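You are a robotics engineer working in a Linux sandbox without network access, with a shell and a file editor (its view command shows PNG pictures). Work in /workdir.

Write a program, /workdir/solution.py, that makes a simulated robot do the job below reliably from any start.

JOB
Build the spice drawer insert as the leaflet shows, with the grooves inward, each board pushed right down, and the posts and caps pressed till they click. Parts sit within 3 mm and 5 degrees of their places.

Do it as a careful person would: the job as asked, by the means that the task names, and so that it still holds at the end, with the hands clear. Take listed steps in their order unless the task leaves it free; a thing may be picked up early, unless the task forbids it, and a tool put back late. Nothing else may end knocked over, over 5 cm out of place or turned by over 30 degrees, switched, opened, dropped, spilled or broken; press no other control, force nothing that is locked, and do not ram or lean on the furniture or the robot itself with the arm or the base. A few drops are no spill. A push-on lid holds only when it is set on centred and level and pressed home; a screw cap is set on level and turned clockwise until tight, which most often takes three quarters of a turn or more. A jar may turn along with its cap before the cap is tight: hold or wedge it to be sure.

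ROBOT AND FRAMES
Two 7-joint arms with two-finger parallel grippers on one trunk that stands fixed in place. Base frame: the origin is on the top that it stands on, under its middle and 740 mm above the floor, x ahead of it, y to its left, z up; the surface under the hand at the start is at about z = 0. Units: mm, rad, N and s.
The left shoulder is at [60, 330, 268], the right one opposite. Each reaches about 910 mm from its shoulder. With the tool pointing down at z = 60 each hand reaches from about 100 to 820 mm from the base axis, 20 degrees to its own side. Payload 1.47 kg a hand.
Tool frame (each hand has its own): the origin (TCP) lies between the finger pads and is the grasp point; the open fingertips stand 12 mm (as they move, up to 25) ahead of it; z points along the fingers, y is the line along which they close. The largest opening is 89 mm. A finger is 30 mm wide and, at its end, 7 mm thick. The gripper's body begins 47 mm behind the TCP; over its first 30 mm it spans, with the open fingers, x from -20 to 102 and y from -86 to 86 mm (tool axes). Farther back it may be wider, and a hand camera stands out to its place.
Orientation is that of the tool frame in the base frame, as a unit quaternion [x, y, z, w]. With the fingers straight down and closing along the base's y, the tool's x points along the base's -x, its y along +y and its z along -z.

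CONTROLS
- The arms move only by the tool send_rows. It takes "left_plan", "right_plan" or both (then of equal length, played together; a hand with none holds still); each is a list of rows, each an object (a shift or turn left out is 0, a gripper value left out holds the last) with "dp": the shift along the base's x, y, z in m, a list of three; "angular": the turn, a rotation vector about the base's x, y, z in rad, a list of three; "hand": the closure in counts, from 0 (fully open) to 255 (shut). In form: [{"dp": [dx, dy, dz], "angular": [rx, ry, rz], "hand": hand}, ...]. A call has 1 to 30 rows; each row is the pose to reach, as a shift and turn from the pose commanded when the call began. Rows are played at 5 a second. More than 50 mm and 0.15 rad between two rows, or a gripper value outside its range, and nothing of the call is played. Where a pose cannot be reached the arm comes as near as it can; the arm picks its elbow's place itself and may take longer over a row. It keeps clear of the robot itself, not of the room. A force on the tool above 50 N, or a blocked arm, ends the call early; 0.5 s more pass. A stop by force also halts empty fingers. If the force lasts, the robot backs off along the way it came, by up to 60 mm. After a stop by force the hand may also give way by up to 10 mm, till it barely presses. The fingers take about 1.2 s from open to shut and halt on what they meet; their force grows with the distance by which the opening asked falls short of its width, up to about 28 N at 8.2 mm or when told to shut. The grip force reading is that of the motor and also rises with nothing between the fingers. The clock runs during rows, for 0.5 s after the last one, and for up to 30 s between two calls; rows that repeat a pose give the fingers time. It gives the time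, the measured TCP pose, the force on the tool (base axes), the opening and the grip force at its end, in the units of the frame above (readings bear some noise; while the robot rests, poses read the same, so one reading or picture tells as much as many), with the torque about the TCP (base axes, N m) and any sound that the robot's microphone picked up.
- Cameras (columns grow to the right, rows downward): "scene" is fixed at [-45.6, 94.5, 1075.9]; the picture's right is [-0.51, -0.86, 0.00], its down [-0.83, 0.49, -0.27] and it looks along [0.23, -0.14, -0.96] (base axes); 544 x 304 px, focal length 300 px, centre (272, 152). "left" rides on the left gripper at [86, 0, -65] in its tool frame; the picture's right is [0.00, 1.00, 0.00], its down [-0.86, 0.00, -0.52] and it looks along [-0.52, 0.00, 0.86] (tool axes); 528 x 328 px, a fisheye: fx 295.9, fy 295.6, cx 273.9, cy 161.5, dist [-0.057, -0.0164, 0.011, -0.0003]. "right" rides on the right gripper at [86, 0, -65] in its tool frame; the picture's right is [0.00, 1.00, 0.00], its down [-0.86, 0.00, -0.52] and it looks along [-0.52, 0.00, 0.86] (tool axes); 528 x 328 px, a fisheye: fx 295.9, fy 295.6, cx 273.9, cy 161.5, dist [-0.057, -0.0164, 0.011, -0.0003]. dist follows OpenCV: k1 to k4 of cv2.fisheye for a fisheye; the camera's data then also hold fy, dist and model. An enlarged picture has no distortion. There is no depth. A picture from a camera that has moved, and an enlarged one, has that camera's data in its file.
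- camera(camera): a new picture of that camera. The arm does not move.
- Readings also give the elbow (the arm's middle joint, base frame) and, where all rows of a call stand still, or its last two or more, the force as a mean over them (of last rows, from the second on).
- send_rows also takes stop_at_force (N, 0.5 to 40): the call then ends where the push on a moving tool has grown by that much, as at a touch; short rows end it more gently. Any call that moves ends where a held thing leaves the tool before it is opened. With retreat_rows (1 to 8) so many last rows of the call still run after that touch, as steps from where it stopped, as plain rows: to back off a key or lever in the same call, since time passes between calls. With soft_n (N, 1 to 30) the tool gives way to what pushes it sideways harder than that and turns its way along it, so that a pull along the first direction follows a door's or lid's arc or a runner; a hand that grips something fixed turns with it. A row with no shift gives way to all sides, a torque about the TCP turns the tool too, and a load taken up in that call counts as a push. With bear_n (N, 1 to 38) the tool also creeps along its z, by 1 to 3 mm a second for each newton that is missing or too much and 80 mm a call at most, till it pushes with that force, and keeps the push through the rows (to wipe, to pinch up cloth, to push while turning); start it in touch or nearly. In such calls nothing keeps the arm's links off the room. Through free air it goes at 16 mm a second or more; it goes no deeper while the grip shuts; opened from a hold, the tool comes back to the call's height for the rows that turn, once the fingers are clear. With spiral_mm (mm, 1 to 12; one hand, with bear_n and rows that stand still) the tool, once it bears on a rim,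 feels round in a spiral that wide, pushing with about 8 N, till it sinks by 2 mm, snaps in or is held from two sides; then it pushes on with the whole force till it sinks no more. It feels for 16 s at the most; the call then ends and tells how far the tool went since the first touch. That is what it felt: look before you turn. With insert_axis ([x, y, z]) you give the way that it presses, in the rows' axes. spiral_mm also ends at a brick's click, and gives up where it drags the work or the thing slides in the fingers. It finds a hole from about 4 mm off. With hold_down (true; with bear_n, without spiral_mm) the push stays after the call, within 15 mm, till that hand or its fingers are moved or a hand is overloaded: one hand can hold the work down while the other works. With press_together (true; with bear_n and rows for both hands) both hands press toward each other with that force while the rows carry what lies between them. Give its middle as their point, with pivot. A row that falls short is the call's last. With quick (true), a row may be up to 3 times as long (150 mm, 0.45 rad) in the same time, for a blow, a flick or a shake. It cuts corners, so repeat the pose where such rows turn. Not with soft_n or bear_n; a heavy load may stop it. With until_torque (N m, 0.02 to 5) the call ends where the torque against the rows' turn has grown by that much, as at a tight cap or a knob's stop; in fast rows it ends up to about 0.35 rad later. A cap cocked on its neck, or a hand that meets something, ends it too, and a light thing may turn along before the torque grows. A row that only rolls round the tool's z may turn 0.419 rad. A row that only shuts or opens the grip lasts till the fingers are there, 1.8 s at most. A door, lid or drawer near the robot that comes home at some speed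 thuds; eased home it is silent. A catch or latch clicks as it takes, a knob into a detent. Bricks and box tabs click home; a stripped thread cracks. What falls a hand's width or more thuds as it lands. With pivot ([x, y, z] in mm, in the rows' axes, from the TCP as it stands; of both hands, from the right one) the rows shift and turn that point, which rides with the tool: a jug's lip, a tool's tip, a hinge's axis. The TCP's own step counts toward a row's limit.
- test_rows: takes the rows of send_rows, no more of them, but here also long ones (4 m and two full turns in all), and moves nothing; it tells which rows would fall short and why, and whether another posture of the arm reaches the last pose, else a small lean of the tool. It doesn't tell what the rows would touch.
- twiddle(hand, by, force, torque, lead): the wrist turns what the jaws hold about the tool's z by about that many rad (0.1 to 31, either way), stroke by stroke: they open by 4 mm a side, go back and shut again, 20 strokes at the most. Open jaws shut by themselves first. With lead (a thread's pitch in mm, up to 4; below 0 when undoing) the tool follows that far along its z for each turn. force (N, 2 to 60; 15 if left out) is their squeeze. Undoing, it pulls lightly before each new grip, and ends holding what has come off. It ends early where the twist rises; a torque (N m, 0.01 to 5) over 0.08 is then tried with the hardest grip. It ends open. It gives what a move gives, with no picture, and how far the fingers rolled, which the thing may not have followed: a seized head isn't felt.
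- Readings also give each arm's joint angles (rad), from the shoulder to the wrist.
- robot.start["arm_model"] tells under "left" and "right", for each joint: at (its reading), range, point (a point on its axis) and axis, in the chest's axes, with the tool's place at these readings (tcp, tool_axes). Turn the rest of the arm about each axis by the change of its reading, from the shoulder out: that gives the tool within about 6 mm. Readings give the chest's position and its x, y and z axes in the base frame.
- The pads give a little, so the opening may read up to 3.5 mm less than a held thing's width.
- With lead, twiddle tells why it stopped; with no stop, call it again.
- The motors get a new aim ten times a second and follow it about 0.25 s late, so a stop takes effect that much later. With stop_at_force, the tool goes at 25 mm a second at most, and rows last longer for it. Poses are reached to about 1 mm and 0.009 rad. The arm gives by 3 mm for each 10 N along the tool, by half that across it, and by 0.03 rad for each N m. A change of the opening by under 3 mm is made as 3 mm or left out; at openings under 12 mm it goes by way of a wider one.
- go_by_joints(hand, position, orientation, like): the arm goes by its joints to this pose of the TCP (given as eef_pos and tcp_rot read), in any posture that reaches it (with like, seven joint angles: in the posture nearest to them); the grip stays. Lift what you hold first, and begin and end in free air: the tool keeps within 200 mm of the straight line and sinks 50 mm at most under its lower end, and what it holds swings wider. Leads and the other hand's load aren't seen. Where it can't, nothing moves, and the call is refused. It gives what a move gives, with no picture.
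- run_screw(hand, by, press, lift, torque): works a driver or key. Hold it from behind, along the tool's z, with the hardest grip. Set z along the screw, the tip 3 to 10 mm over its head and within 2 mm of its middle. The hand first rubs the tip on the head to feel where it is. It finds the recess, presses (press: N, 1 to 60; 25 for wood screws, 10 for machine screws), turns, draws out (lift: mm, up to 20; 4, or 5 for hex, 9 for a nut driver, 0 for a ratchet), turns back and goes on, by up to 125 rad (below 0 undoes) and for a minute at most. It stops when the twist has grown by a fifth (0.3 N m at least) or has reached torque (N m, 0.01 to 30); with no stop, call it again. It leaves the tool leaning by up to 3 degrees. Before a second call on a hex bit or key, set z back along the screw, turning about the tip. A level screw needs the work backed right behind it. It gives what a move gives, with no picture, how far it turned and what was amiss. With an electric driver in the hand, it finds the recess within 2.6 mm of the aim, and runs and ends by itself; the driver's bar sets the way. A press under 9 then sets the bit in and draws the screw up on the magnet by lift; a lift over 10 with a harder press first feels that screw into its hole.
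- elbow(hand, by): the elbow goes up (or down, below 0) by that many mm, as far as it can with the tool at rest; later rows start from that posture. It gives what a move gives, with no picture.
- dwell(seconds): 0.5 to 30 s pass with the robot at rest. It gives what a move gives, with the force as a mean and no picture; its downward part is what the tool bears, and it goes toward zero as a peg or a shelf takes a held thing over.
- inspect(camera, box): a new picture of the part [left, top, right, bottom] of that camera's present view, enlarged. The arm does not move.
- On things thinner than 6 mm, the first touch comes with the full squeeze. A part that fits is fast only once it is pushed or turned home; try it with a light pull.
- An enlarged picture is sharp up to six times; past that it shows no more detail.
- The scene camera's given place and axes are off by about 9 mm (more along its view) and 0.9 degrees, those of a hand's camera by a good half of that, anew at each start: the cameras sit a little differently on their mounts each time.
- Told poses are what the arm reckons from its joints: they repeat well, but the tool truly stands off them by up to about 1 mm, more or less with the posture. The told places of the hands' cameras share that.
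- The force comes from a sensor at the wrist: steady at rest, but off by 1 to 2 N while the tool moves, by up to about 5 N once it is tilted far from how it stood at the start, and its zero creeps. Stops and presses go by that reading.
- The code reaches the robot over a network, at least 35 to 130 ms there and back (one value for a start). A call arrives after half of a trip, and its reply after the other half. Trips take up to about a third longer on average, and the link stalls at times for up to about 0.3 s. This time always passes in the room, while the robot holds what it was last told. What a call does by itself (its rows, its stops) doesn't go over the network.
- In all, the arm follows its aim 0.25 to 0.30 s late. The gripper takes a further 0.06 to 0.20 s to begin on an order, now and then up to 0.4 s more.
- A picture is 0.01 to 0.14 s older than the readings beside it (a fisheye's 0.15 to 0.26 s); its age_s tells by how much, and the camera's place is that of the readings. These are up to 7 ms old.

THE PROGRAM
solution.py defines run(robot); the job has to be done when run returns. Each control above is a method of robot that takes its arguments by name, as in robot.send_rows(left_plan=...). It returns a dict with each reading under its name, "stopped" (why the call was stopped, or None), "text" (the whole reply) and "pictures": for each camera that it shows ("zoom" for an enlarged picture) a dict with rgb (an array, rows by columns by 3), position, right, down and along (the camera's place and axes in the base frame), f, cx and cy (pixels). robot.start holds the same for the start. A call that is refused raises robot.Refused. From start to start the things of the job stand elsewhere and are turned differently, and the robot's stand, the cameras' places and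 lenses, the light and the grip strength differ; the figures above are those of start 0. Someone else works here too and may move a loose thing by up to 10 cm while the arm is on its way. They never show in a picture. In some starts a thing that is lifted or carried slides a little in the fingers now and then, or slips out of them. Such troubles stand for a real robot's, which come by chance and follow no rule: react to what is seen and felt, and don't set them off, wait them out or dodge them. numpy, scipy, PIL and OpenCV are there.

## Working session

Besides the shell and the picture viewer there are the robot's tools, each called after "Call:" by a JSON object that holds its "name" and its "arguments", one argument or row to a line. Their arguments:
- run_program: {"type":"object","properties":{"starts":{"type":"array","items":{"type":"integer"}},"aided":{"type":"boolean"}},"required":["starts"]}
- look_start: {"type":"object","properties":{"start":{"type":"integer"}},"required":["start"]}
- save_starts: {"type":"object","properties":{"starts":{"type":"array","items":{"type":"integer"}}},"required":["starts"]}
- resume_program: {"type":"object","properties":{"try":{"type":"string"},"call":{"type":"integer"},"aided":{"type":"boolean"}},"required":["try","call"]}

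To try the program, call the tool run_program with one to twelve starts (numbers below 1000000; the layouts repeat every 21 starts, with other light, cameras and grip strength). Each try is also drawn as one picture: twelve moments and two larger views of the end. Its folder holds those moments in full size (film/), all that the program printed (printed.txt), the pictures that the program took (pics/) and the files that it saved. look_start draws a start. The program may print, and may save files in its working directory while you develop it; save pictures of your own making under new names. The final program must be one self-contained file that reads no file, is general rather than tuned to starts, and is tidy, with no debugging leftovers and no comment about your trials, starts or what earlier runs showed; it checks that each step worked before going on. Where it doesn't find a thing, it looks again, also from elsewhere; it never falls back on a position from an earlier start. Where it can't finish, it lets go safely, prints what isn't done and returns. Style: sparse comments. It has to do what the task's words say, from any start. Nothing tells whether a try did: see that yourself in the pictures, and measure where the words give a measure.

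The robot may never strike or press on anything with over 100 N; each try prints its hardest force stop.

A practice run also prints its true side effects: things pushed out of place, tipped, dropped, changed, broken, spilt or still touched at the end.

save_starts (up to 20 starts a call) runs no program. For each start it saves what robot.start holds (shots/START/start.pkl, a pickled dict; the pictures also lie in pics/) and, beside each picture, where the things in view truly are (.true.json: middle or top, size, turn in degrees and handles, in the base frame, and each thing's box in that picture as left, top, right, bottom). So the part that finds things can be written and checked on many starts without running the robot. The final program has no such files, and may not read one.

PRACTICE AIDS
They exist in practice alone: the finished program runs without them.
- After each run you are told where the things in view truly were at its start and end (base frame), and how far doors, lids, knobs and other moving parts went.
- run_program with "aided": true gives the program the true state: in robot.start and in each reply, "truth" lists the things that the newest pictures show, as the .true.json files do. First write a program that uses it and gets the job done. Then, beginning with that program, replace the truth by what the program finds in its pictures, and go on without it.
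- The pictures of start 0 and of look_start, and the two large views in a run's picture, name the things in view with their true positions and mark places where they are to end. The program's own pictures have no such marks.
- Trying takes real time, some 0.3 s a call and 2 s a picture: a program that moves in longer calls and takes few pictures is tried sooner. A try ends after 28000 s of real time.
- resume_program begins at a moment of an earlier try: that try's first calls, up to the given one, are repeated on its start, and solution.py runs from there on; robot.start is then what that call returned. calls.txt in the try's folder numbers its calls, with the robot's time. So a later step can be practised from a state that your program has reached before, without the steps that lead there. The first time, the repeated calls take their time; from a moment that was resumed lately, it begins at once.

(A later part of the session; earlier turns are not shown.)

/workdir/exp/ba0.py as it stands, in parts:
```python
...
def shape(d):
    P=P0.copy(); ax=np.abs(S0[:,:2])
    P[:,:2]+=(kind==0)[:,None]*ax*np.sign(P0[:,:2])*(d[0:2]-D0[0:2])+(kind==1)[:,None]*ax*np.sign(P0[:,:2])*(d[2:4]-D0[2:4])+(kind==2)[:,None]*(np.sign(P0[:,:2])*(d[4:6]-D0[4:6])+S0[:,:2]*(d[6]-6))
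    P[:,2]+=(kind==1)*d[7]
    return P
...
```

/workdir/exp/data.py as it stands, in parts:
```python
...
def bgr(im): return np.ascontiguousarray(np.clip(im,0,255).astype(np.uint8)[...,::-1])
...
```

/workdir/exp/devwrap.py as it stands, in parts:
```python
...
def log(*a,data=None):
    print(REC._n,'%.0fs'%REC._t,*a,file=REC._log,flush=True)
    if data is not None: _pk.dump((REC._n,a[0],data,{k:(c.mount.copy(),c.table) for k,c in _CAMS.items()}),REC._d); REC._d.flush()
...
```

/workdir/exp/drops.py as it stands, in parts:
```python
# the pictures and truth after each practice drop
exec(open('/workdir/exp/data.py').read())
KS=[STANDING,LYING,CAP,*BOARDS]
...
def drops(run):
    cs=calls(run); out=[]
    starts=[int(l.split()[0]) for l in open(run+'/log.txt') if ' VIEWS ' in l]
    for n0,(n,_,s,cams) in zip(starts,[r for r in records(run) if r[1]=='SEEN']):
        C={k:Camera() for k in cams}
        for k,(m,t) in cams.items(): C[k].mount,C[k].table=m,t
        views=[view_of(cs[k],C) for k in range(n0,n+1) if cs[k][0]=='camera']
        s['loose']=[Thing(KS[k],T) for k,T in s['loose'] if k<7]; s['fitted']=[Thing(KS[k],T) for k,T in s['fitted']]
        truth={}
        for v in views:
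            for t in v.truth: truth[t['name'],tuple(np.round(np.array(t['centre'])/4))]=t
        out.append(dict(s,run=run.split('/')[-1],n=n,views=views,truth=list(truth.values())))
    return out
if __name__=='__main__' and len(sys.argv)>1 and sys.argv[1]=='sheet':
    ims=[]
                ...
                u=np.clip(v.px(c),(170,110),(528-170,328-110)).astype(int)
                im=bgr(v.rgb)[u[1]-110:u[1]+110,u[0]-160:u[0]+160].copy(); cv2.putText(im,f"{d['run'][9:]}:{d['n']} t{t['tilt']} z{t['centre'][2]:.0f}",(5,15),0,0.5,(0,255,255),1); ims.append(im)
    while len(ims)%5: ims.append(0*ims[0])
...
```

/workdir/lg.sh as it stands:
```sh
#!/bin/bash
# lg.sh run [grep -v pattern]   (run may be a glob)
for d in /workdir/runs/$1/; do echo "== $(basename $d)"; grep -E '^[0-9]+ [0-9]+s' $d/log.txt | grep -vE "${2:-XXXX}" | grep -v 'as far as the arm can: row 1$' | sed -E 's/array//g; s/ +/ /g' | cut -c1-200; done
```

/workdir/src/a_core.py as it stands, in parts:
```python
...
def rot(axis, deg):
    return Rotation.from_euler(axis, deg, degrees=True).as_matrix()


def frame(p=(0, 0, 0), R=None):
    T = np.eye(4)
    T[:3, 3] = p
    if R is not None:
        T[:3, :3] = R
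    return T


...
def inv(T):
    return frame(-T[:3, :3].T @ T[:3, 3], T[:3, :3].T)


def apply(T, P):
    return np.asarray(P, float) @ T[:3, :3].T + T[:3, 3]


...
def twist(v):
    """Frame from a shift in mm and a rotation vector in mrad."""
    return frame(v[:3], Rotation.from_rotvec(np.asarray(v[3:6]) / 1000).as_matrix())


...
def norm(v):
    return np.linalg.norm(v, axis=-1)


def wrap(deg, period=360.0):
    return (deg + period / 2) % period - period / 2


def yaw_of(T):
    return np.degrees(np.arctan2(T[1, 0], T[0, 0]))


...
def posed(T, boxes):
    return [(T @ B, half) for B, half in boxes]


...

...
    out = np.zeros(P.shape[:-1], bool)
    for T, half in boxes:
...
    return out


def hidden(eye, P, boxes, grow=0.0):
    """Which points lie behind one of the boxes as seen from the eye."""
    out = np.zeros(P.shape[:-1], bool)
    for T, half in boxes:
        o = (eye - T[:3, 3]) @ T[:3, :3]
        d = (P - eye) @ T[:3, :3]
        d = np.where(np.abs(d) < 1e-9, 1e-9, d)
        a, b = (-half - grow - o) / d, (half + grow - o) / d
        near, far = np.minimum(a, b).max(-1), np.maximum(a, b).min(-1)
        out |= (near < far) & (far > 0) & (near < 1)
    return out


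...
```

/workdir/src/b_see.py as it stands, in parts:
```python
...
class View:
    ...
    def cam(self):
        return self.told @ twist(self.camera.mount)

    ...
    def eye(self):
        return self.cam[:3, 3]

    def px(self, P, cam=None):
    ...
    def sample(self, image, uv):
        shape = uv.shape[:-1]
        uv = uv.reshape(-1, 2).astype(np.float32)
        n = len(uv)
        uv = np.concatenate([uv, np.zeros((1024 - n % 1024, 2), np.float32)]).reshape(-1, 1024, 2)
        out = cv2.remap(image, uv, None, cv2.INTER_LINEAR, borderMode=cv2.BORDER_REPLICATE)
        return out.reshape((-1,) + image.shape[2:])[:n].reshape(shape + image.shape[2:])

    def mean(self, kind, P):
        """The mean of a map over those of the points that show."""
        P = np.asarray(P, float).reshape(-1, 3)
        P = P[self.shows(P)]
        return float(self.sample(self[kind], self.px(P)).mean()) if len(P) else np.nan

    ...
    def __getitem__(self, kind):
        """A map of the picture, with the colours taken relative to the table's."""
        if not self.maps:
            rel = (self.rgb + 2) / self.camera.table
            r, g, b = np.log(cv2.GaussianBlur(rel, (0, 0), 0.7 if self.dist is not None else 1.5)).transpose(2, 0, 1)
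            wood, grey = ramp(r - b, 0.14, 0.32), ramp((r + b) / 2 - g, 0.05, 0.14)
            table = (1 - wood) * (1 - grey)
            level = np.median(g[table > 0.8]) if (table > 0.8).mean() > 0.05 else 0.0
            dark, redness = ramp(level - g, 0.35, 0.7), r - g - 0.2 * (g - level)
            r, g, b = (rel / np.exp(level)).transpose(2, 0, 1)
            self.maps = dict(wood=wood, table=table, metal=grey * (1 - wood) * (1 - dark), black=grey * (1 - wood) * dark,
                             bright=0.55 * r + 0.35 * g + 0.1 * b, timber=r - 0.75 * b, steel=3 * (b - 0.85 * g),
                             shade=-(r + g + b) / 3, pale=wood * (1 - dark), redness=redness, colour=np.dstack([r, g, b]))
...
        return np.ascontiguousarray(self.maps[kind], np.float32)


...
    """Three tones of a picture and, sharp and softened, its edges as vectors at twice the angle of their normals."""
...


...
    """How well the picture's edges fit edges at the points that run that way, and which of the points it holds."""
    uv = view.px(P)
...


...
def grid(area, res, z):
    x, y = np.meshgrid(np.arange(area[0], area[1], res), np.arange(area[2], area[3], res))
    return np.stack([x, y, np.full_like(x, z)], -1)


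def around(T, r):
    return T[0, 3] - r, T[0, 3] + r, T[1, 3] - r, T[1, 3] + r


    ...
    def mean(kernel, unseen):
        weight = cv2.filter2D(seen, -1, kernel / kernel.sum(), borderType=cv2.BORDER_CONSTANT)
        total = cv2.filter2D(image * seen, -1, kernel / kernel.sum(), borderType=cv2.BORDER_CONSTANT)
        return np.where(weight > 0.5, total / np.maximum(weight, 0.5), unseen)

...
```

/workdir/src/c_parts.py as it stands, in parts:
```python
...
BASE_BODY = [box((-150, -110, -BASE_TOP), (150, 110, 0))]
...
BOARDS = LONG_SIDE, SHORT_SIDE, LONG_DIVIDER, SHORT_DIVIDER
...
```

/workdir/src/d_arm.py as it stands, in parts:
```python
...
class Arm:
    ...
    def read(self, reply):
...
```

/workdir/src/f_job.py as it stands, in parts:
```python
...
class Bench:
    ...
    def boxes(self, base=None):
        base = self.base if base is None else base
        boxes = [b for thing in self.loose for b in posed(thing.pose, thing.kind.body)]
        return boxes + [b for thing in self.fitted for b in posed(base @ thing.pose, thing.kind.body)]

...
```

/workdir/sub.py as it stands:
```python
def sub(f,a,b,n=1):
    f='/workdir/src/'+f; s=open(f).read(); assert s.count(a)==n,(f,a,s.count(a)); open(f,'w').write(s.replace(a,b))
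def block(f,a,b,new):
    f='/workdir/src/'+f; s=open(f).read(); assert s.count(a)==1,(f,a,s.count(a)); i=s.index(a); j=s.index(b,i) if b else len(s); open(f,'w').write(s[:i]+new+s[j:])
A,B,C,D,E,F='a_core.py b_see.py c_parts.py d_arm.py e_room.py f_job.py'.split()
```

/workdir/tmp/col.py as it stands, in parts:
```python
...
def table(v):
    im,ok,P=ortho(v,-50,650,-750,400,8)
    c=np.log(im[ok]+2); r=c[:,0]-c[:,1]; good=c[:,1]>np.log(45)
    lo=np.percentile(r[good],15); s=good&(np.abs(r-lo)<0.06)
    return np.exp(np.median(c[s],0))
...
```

```bash
cd /workdir && python - <<'E'
from sub import *
sub(B,"""redness=redness, colour=np.dstack([r, g, b]))
        return np.ascontiguousarray(self.maps[kind], np.float32)
""","""redness=redness, colour=np.dstack([r, g, b]))
        if kind in ('tones', 'sharp', 'soft') and kind not in self.maps:
            self.maps.update(edge_maps(self.maps['colour']))
        return np.ascontiguousarray(self.maps[kind], np.float32)


def edge_maps(colour):
    \"\"\"Three tones of a picture and, sharp and softened, its edges as vectors at twice the angle of their normals.\"\"\"
    tones = np.log(colour + 0.04) @ np.array([[0.3, 0.5, 0.2], [1.5, -1.5, 0], [0, 1.5, -1.5]]).T
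    dy, dx = np.gradient(cv2.GaussianBlur(tones, (0, 0), 0.5), axis=(0, 1))
    strength = np.hypot(norm(dx), norm(dy)) + 1e-6
    ridge = (strength / cv2.dilate(strength, np.ones((3, 3)))) ** 6 / (strength ** 2 + 0.045 ** 2)
    edges = np.dstack([(dx * dx - dy * dy).sum(2), 2 * (dx * dy).sum(2)]) * ridge[..., None]
    return dict(tones=tones, sharp=1.5 * cv2.GaussianBlur(edges, (0, 0), 0.7), soft=3 * cv2.GaussianBlur(edges, (0, 0), 2))


def support(view, kind, P, along):
    \"\"\"How well the picture's edges fit edges at the points that run that way, and which of the points it holds.\"\"\"
    uv = view.px(P)
    t = view.px(P + along) - uv
    u, v = np.moveaxis(t / (norm(t)[..., None] + 1e-9), -1, 0)
    edges = view.sample(view[kind], uv)
    return edges[..., 0] * (v * v - u * u) - 2 * edges[..., 1] * u * v, view.inside(uv, 3)
""")
E
cat > src/c_stray.py <<'E'
# ---------------------------------------------------------------- boards that have fallen

def spot_segments(view):
    """Long straight edges of wood, as the pairs of points where their ends' rays meet the table."""
    ahead = view.eye - view.cam[:3, 2] * view.eye[2] / min(view.cam[2, 2], -0.5)
    P = grid(around(frame(ahead), 250), 1.0, 0.0)
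    uv, found = view.px(P), []
    tones, wood = view.sample(view['tones'], uv), cv2.dilate(view.sample(view['wood'], uv), np.ones((7, 7))) * view.inside(uv, 4)
    for tone in (60 * tones[..., 0] + 170, 100 * tones[..., 2] + 90):
        lines = cv2.createLineSegmentDetector(scale=0.6).detect(np.clip(tone, 0, 255).astype(np.uint8))[0]
        for a, b in np.reshape([] if lines is None else lines, (-1, 2, 2)):
            u, v = np.linspace(a, b, 9).clip(0, len(P) - 1).astype(int).T
            if norm(b - a) > 45 and wood[v, u].mean() > 0.7:
                found.append(P[0, 0] + np.c_[[a, b], (0, 0)])
    return found


def spot_edges(views, known):
    """Straight edges in space that the views agree on and that belong to none of the known boxes, the best first."""
    heights, share, found = np.arange(2, 125, 5.0), np.linspace(0.05, 0.95, 8)[:, None], []
    for view in views:
        for ends in spot_segments(view):
            a, b = (end + np.outer(heights / view.eye[2], view.eye - end) for end in ends)
            i, j = np.nonzero(np.abs(np.subtract.outer(heights, heights)) < 0.5 * norm(ends[1] - ends[0]))
            step = (b[j] - a[i])[:, None]
            P = a[i, None] + share * step
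            others = [other for other in views if other is not view and other.inside(other.px(P[0, 4]))]
            fits = np.array([support(other, 'soft', P, step / 100) for other in others]).reshape(-1, 2, *P.shape[:2])
            scores = (fits[:, 0].clip(-1, 1) * fits[:, 1]).sum((0, 2)) / (fits[:, 1].sum((0, 2)) + 6)
            k = scores.argmax()
            if scores[k] > 0.3 and P[k, :, 2].mean() > 2.5 and inside(P[k], known, 3.5).mean() < 0.6:
                found.append((scores[k] * norm(step[k, 0]) ** 0.5, a[i[k]], b[j[k]]))
    edges = []
    for _, a, b in sorted(found, key=lambda f: -f[0]):
        if not any(norm(np.cross([a - c, b - c], d - c)).max() < 4 * norm(d - c) for c, d in edges):
            edges.append((a, b))
    return edges


class Slab:
    """The edges of a board, by which it is found in any attitude."""

    def __init__(self, board):
        self.board, (self.middle, self.half) = board, board.body[0]
        points, along, signs = [], [], []
        for axis, count in ((0, 10), (2, 4)):
            for s, t in itertools.product((1, -1), (1, -1)):
                corner = np.insert((s, t), axis, 0)
                points += [(corner + u * np.eye(3)[axis]) * self.half for u in (2 * np.arange(count) + 1) / count - 1]
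                along, signs = along + [np.eye(3)[axis]] * count, signs + [corner] * count
        self.P, self.along, self.signs = np.array(points), np.array(along), np.array(signs)
        self.face = grid((-0.9, 0.91, -0.7, 0.71), 0.45, 0.0)[::1, :, (0, 2, 1)].reshape(-1, 3) * self.half

    def rate(self, views, kind, poses, known=()):
        """How well the views show the board with its middle at each of the poses."""
        R, p = np.swapaxes(poses[:, :3, :3], 1, 2), poses[:, None, :3, 3]
        P, along, face = self.P @ R + p, self.along @ R, self.face @ R + p
        total, weight, wood = np.zeros((3, *P.shape[:2]))
        for view in views:
            fits, shown = support(view, kind, P, along)
            shown &= (((view.eye - p) @ poses[:, :3, :3] - self.P) * self.signs).max(2) > 0
            if len(known):
                shown &= ~hidden(view.eye, P[0], list(known) + view.blockers, -1.5)
            uv = view.px(face)
            bare = (view.sample(view['table'], uv) * view.inside(uv)).mean(1, keepdims=True)
            total, weight = total + shown * (fits.clip(-1, 1) - 2 * bare), weight + shown
        ends = [self.signs[:, axis] * (self.along[:, 2 - axis]) == s for axis in (0, 2) for s in (1, -1)]
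        sides = np.array([total[:, k].sum(1) / (weight[:, k].sum(1) + k.sum() / 2) for k in ends])
        return (sides[:2].sum(0) + 1.5 * sides[2:].sum(0)) / 5

    def refine(self, views, T, known, spread=(3, 3, 3, 100, 25, 25), rounds=9):
        """The pose near the given one that is rated best, and its rating."""
        random = np.random.default_rng(0)
        for k in range(rounds):
            steps = random.normal(size=(90, 6)) * spread * 0.72 ** k
            steps[0] = 0
            scores = self.rate(views, 'soft' if k < rounds // 3 else 'sharp', np.array([T @ twist(v) for v in steps]), known)
            T = T @ twist(steps[scores.argsort()[-6:]].mean(0))
        return self.rate(views, 'sharp', T[None], known)[0], T

    def guesses(self, a, b):
        """Poses of the board that have one of its long edges on the line from a to b."""
        x = (b - a) / norm(b - a)
        y = np.cross((0, 0, 1), x) / norm(x[:2])
        line = frame((a + b) / 2, np.c_[x, y, np.cross(x, y)])
        play = max(self.half[0] - norm(b - a) / 2, 0) + 8
        poses = np.array([line @ frame(R=rot('x', roll)) @ frame(self.half * (0, side, -1)) for roll in range(-135, 136, 9) for side in (1, -1)])
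        poses = np.concatenate([frame(x * shift) @ poses for shift in np.arange(-play, play + 1, 4)])
        return poses[poses[:, 2, 3] - np.abs(poses[:, 2, :3]) @ self.half > -5]


def spot_fallen(views, board, edges, known):
    """The best rating and pose of a board of that kind on any of the edges."""
    slab, found = Slab(board), [(0, None)]
    for a, b in edges[:10]:
        poses = slab.guesses(a, b)
        near_by = sorted(views, key=lambda view: norm(view.px((a + b) / 2) - view.c))[:7]
        if len(poses):
            scores = slab.rate(near_by, 'soft', poses)
            found.append((scores.max(), poses[scores.argmax()], near_by))
    found = [slab.refine(near_by, T, known) for _, T, near_by in sorted(found[1:], key=lambda f: -f[0])[:4]]
    return sorted(found, key=lambda f: -f[0])


E
python - <<'E'
import sys; sys.path.insert(0,'/workdir')
from sub import *
sub(A,'def hidden(','''def inside(P, boxes, grow=0.0):
    """Which points lie in one of the boxes."""
    out = np.zeros(P.shape[:-1], bool)
    for T, half in boxes:
        out |= (np.abs(apply(inv(T), P)) < half + grow).all(-1)
    return out


def hidden(''')
E
cat > tmp/f1.py <<'E'
src=open('/workdir/exp/drops.py').read().split("if __name__")[0]; exec(src)
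BY={b.name:b for b in BOARDS}
ims=[]
for run in sorted(sum((glob.glob('runs/'+g) for g in sys.argv[1].split(',')),[])):
    prev=[]
    for d in drops(run):
        name=[l.split('VIEWS ')[1].strip() for l in open(run+'/log.txt') if ' VIEWS ' in l and int(l.split()[0])<d['n']][-1]
        kind=BY[name]; t0=time.time()
        known=posed(d['base'],BASE_BODY)+[b for t in d['fitted'] for b in posed(d['base']@t.pose,t.kind.body)]+[b for t in d['loose'] for b in posed(t.pose,t.kind.body)]+prev
        E=spot_edges(d['views'],known); t1=time.time()
        F=spot_fallen(d['views'],kind,E,known)
        if not F: print(d['run'],d['n'],'none'); continue
        s,T=F[0]; t=min((t for t in d['truth'] if t['name']==name),key=lambda t:norm(T[:3,3]-t['centre']),default=None)
        other=[round(q,2) for q,Q in F if norm(Q[:3,3]-T[:3,3])>3 or abs(Q[:3,1]@T[:3,1])<0.99][:2]
        tilt=np.degrees(np.arccos(abs(T[2,2])))
        print(d['run'][9:],d['n'],name,len(E),'s %.2f'%s,other,(T[:3,3]-t['centre']).round(1),'yaw %.0f'%wrap(yaw_of(T)-t['yaw'],180),'tilt %.0f/%d z%d'%(tilt,t['tilt'],t['centre'][2]),'%.0f+%.0fs'%(t1-t0,time.time()-t1),flush=True)
        prev.append((T,Slab(kind).half))
        v=min(d['views'],key=lambda v:norm(v.px(T[:3,3])-(270,130))); im=bgr(v.rgb)
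        for a,b in E[:10]:
            for u in v.px(np.linspace(a,b,12)): cv2.circle(im,tuple(u.astype(int)),1,(255,0,0),-1)
        for u in v.px(apply(T,Slab(kind).P)): cv2.circle(im,tuple(u.round().astype(int)),1,(0,0,255),-1)
        cv2.putText(im,f"{d['run'][9:]}:{d['n']}",(5,15),0,0.5,(0,255,255),1); cv2.imwrite(f"tmp/fb_{d['run'][9:]}_{d['n']}.png",im)
E
export OMP_NUM_THREADS=1 OPENBLAS_NUM_THREADS=1; (python tmp/f1.py 033_start1,033_start2 & python tmp/f1.py 033_start3,033_start4; wait) 2>&1 | tail -20
```

```text
1 645 short side 53 s 0.50 [] [-2.  -1.   0.5] yaw 0 tilt 90/90 z45 2+1s
3 602 long side 59 s 0.44 [] [ 0.3 -1.1  0.1] yaw 0 tilt 89/90 z16 3+1s
1 714 short side 80 s 0.41 [np.float64(0.37), np.float64(0.12)] [-1.9 -0.4 -0.3] yaw 0 tilt 1/0 z28 3+1s
3 667 short side 52 s 0.40 [np.float64(0.21), np.float64(0.16)] [-0.2 -0.8 -1.1] yaw -1 tilt 17/18 z35 3+1s
1 784 long divider 55 s 0.53 [np.float64(-0.15)] [-1.5 -0.7 -1.7] yaw 0 tilt 33/34 z36 3+1s
3 722 short side 21 s 0.31 [np.float64(0.26), np.float64(0.19)] [-0.4 -0.5 -2.3] yaw -1 tilt 17/18 z35 2+2s
2 698 long divider 67 s 0.31 [np.float64(0.3), np.float64(0.2)] [-1.  -2.8  0.3] yaw -0 tilt 75/76 z52 3+1s
4 727 short side 71 s 0.44 [np.float64(0.26), np.float64(0.24)] [0.8 0.7 0.9] yaw 0 tilt 41/41 z33 3+1s
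2 769 long divider 74 s 0.36 [np.float64(0.27), np.float64(-0.19)] [ 1.2 -1.4  0.2] yaw -0 tilt 5/6 z33 4+2s
4 797 long divider 84 s 0.23 [np.float64(0.22), np.float64(0.14)] [ -55.  -230.9  -12.9] yaw 87 tilt 85/0 z25 3+2s
2 834 short divider 79 s 0.50 [np.float64(0.28), np.float64(0.19)] [-0.5  0.1 -1. ] yaw 0 tilt 89/90 z17 3+1s
4 863 long divider 85 s 0.45 [np.float64(0.12), np.float64(0.08)] [ 0.   0.3 -0.3] yaw -0 tilt 88/90 z17 3+2s
```

```bash
cd /workdir && sed -i 's/other=\[round(q,2)/other=[float(round(q,2))/' tmp/f1.py && export OMP_NUM_THREADS=1 OPENBLAS_NUM_THREADS=1; (python tmp/f1.py 033_start6,033_start8,033_start9,033_start11 > tmp/o1 & python tmp/f1.py 033_start12,033_start17,033_start18,033_start19 > tmp/o2; wait) 2>&1 | tail; cat tmp/o1 tmp/o2; cat > tmp/f2.py <<'E'
import sys,cv2,numpy as np
ims=[cv2.imread(f'/workdir/tmp/fb_{a}.png') for a in sys.argv[1:]]
while len(ims)%3: ims.append(0*ims[0])
cv2.imwrite('/workdir/tmp/s.png',np.vstack([np.hstack(ims[i:i+3]) for i in range(0,len(ims),3)]))
E
```

```text
11 582 short side 82 s 0.43 [0.14] [ 0.6  0.5 -0.3] yaw -0 tilt 0/0 z28 3+1s
11 648 long divider 64 s 0.42 [0.2, 0.13] [-0.9  0.3 -1.2] yaw -0 tilt 89/90 z70 3+2s
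11 714 long divider 87 s 0.43 [-0.19, -0.19] [-0.8  0.2 -0.2] yaw -0 tilt 67/68 z22 3+1s
6 1063 short divider 40 s 0.58 [0.13] [ 0.6 -0.2 -1.2] yaw -0 tilt 90/90 z17 2+1s
8 651 long side 56 s 0.40 [-0.31] [ 0.   0.9 -0.6] yaw 0 tilt 89/90 z16 3+2s
8 716 short side 32 s 0.39 [] [ 1.   1.3 -0.5] yaw 0 tilt 89/90 z24 3+1s
8 787 short side 57 s 0.37 [0.26, 0.23] [ 1.1  0.9 -0.9] yaw -0 tilt 1/0 z28 3+1s
9 574 long side 70 s 0.35 [-0.14] [-0.3 -2.6 -2.2] yaw 0 tilt 0/0 z28 3+1s
9 639 short side 61 s 0.44 [0.22] [-0.3 -2.4  0.2] yaw 1 tilt 86/93 z51 3+1s
9 710 short side 62 s 0.36 [0.27] [ 0.  -1.4  0.1] yaw -0 tilt 0/0 z28 3+1s
12 791 long divider 64 s 0.26 [0.17, 0.17] [ 54.2 -45.1 -55.7] yaw 10 tilt 83/14 z68 3+1s
12 846 short divider 45 s 0.21 [0.16, 0.14] [  9.8 639.4   5. ] yaw 0 tilt 38/0 z25 2+1s
12 903 short divider 43 s 0.18 [0.17, 0.15] [  5.6 412.7   2.7] yaw -3 tilt 77/0 z25 2+1s
17 926 short divider 49 s 0.36 [0.27, 0.26] [ 0.4 -1.5 -0.4] yaw -1 tilt 3/2 z89 3+1s
17 981 short divider 44 s 0.23 [0.18, 0.17] [ -6.1 377.5 -11.9] yaw -5 tilt 40/0 z37 2+1s
18 1055 short divider 54 s 0.46 [0.17, 0.15] [-1.  -0.8 -0.2] yaw 0 tilt 0/0 z25 3+1s
19 672 long divider 54 s 0.20 [0.11, -0.16] [  -4.2 -180.    -2. ] yaw -15 tilt 30/0 z25 3+2s
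19 738 long divider 58 s 0.40 [0.33, 0.17] [-0.8 -0.3 -0.5] yaw 1 tilt 1/0 z25 3+2s
19 803 short divider 54 s 0.39 [0.17, 0.16] [101.4 301.3 -21.2] yaw -30 tilt 0/105 z47 3+1s
```

```bash
cd /workdir && python tmp/f2.py 12_791 12_846 17_981 19_672 4_797 2_698; ./lg.sh '033_start1[279]' | grep -E 'DROPPED|SETBACK|==' | tail -22;  ./lg.sh '033_start4' | grep -E 'DROPPED'
```

```text
== 033_start12
741 852s DROPPED long divider 13 14 [ 362.3 -174.02 158.59]
741 852s SETBACK a long divider was let go
791 907s SETBACK no short divider can be taken
846 971s SETBACK no short divider can be taken
== 033_start17
349 337s SETBACK stopped in row 12 (left hand): the arm was blocked (arm near the robot's body); the commanded pose is now the measured one
876 877s DROPPED short divider 12 15 [ 287.35 -122.68 158.36]
876 877s SETBACK a short divider was let go
926 927s SETBACK no short divider can be taken
== 033_start19
618 697s DROPPED long divider 1 13 [346.97 7.89 102.23]
618 697s SETBACK a long divider was let go
688 772s DROPPED long divider 9 12 [ 328.35 -149.34 158.22]
688 772s SETBACK a long divider was let go
753 837s DROPPED short divider 10 13 [ 322.21 -172. 158.68]
753 837s SETBACK a short divider was let go
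670 811s DROPPED short side 1 6 [ 309.43 -343.87 141.5 ]
743 901s DROPPED long divider 1 15 [306.45 51.45 135.87]
813 978s DROPPED long divider 8 15 [337.08 -75.17 154.74]
```

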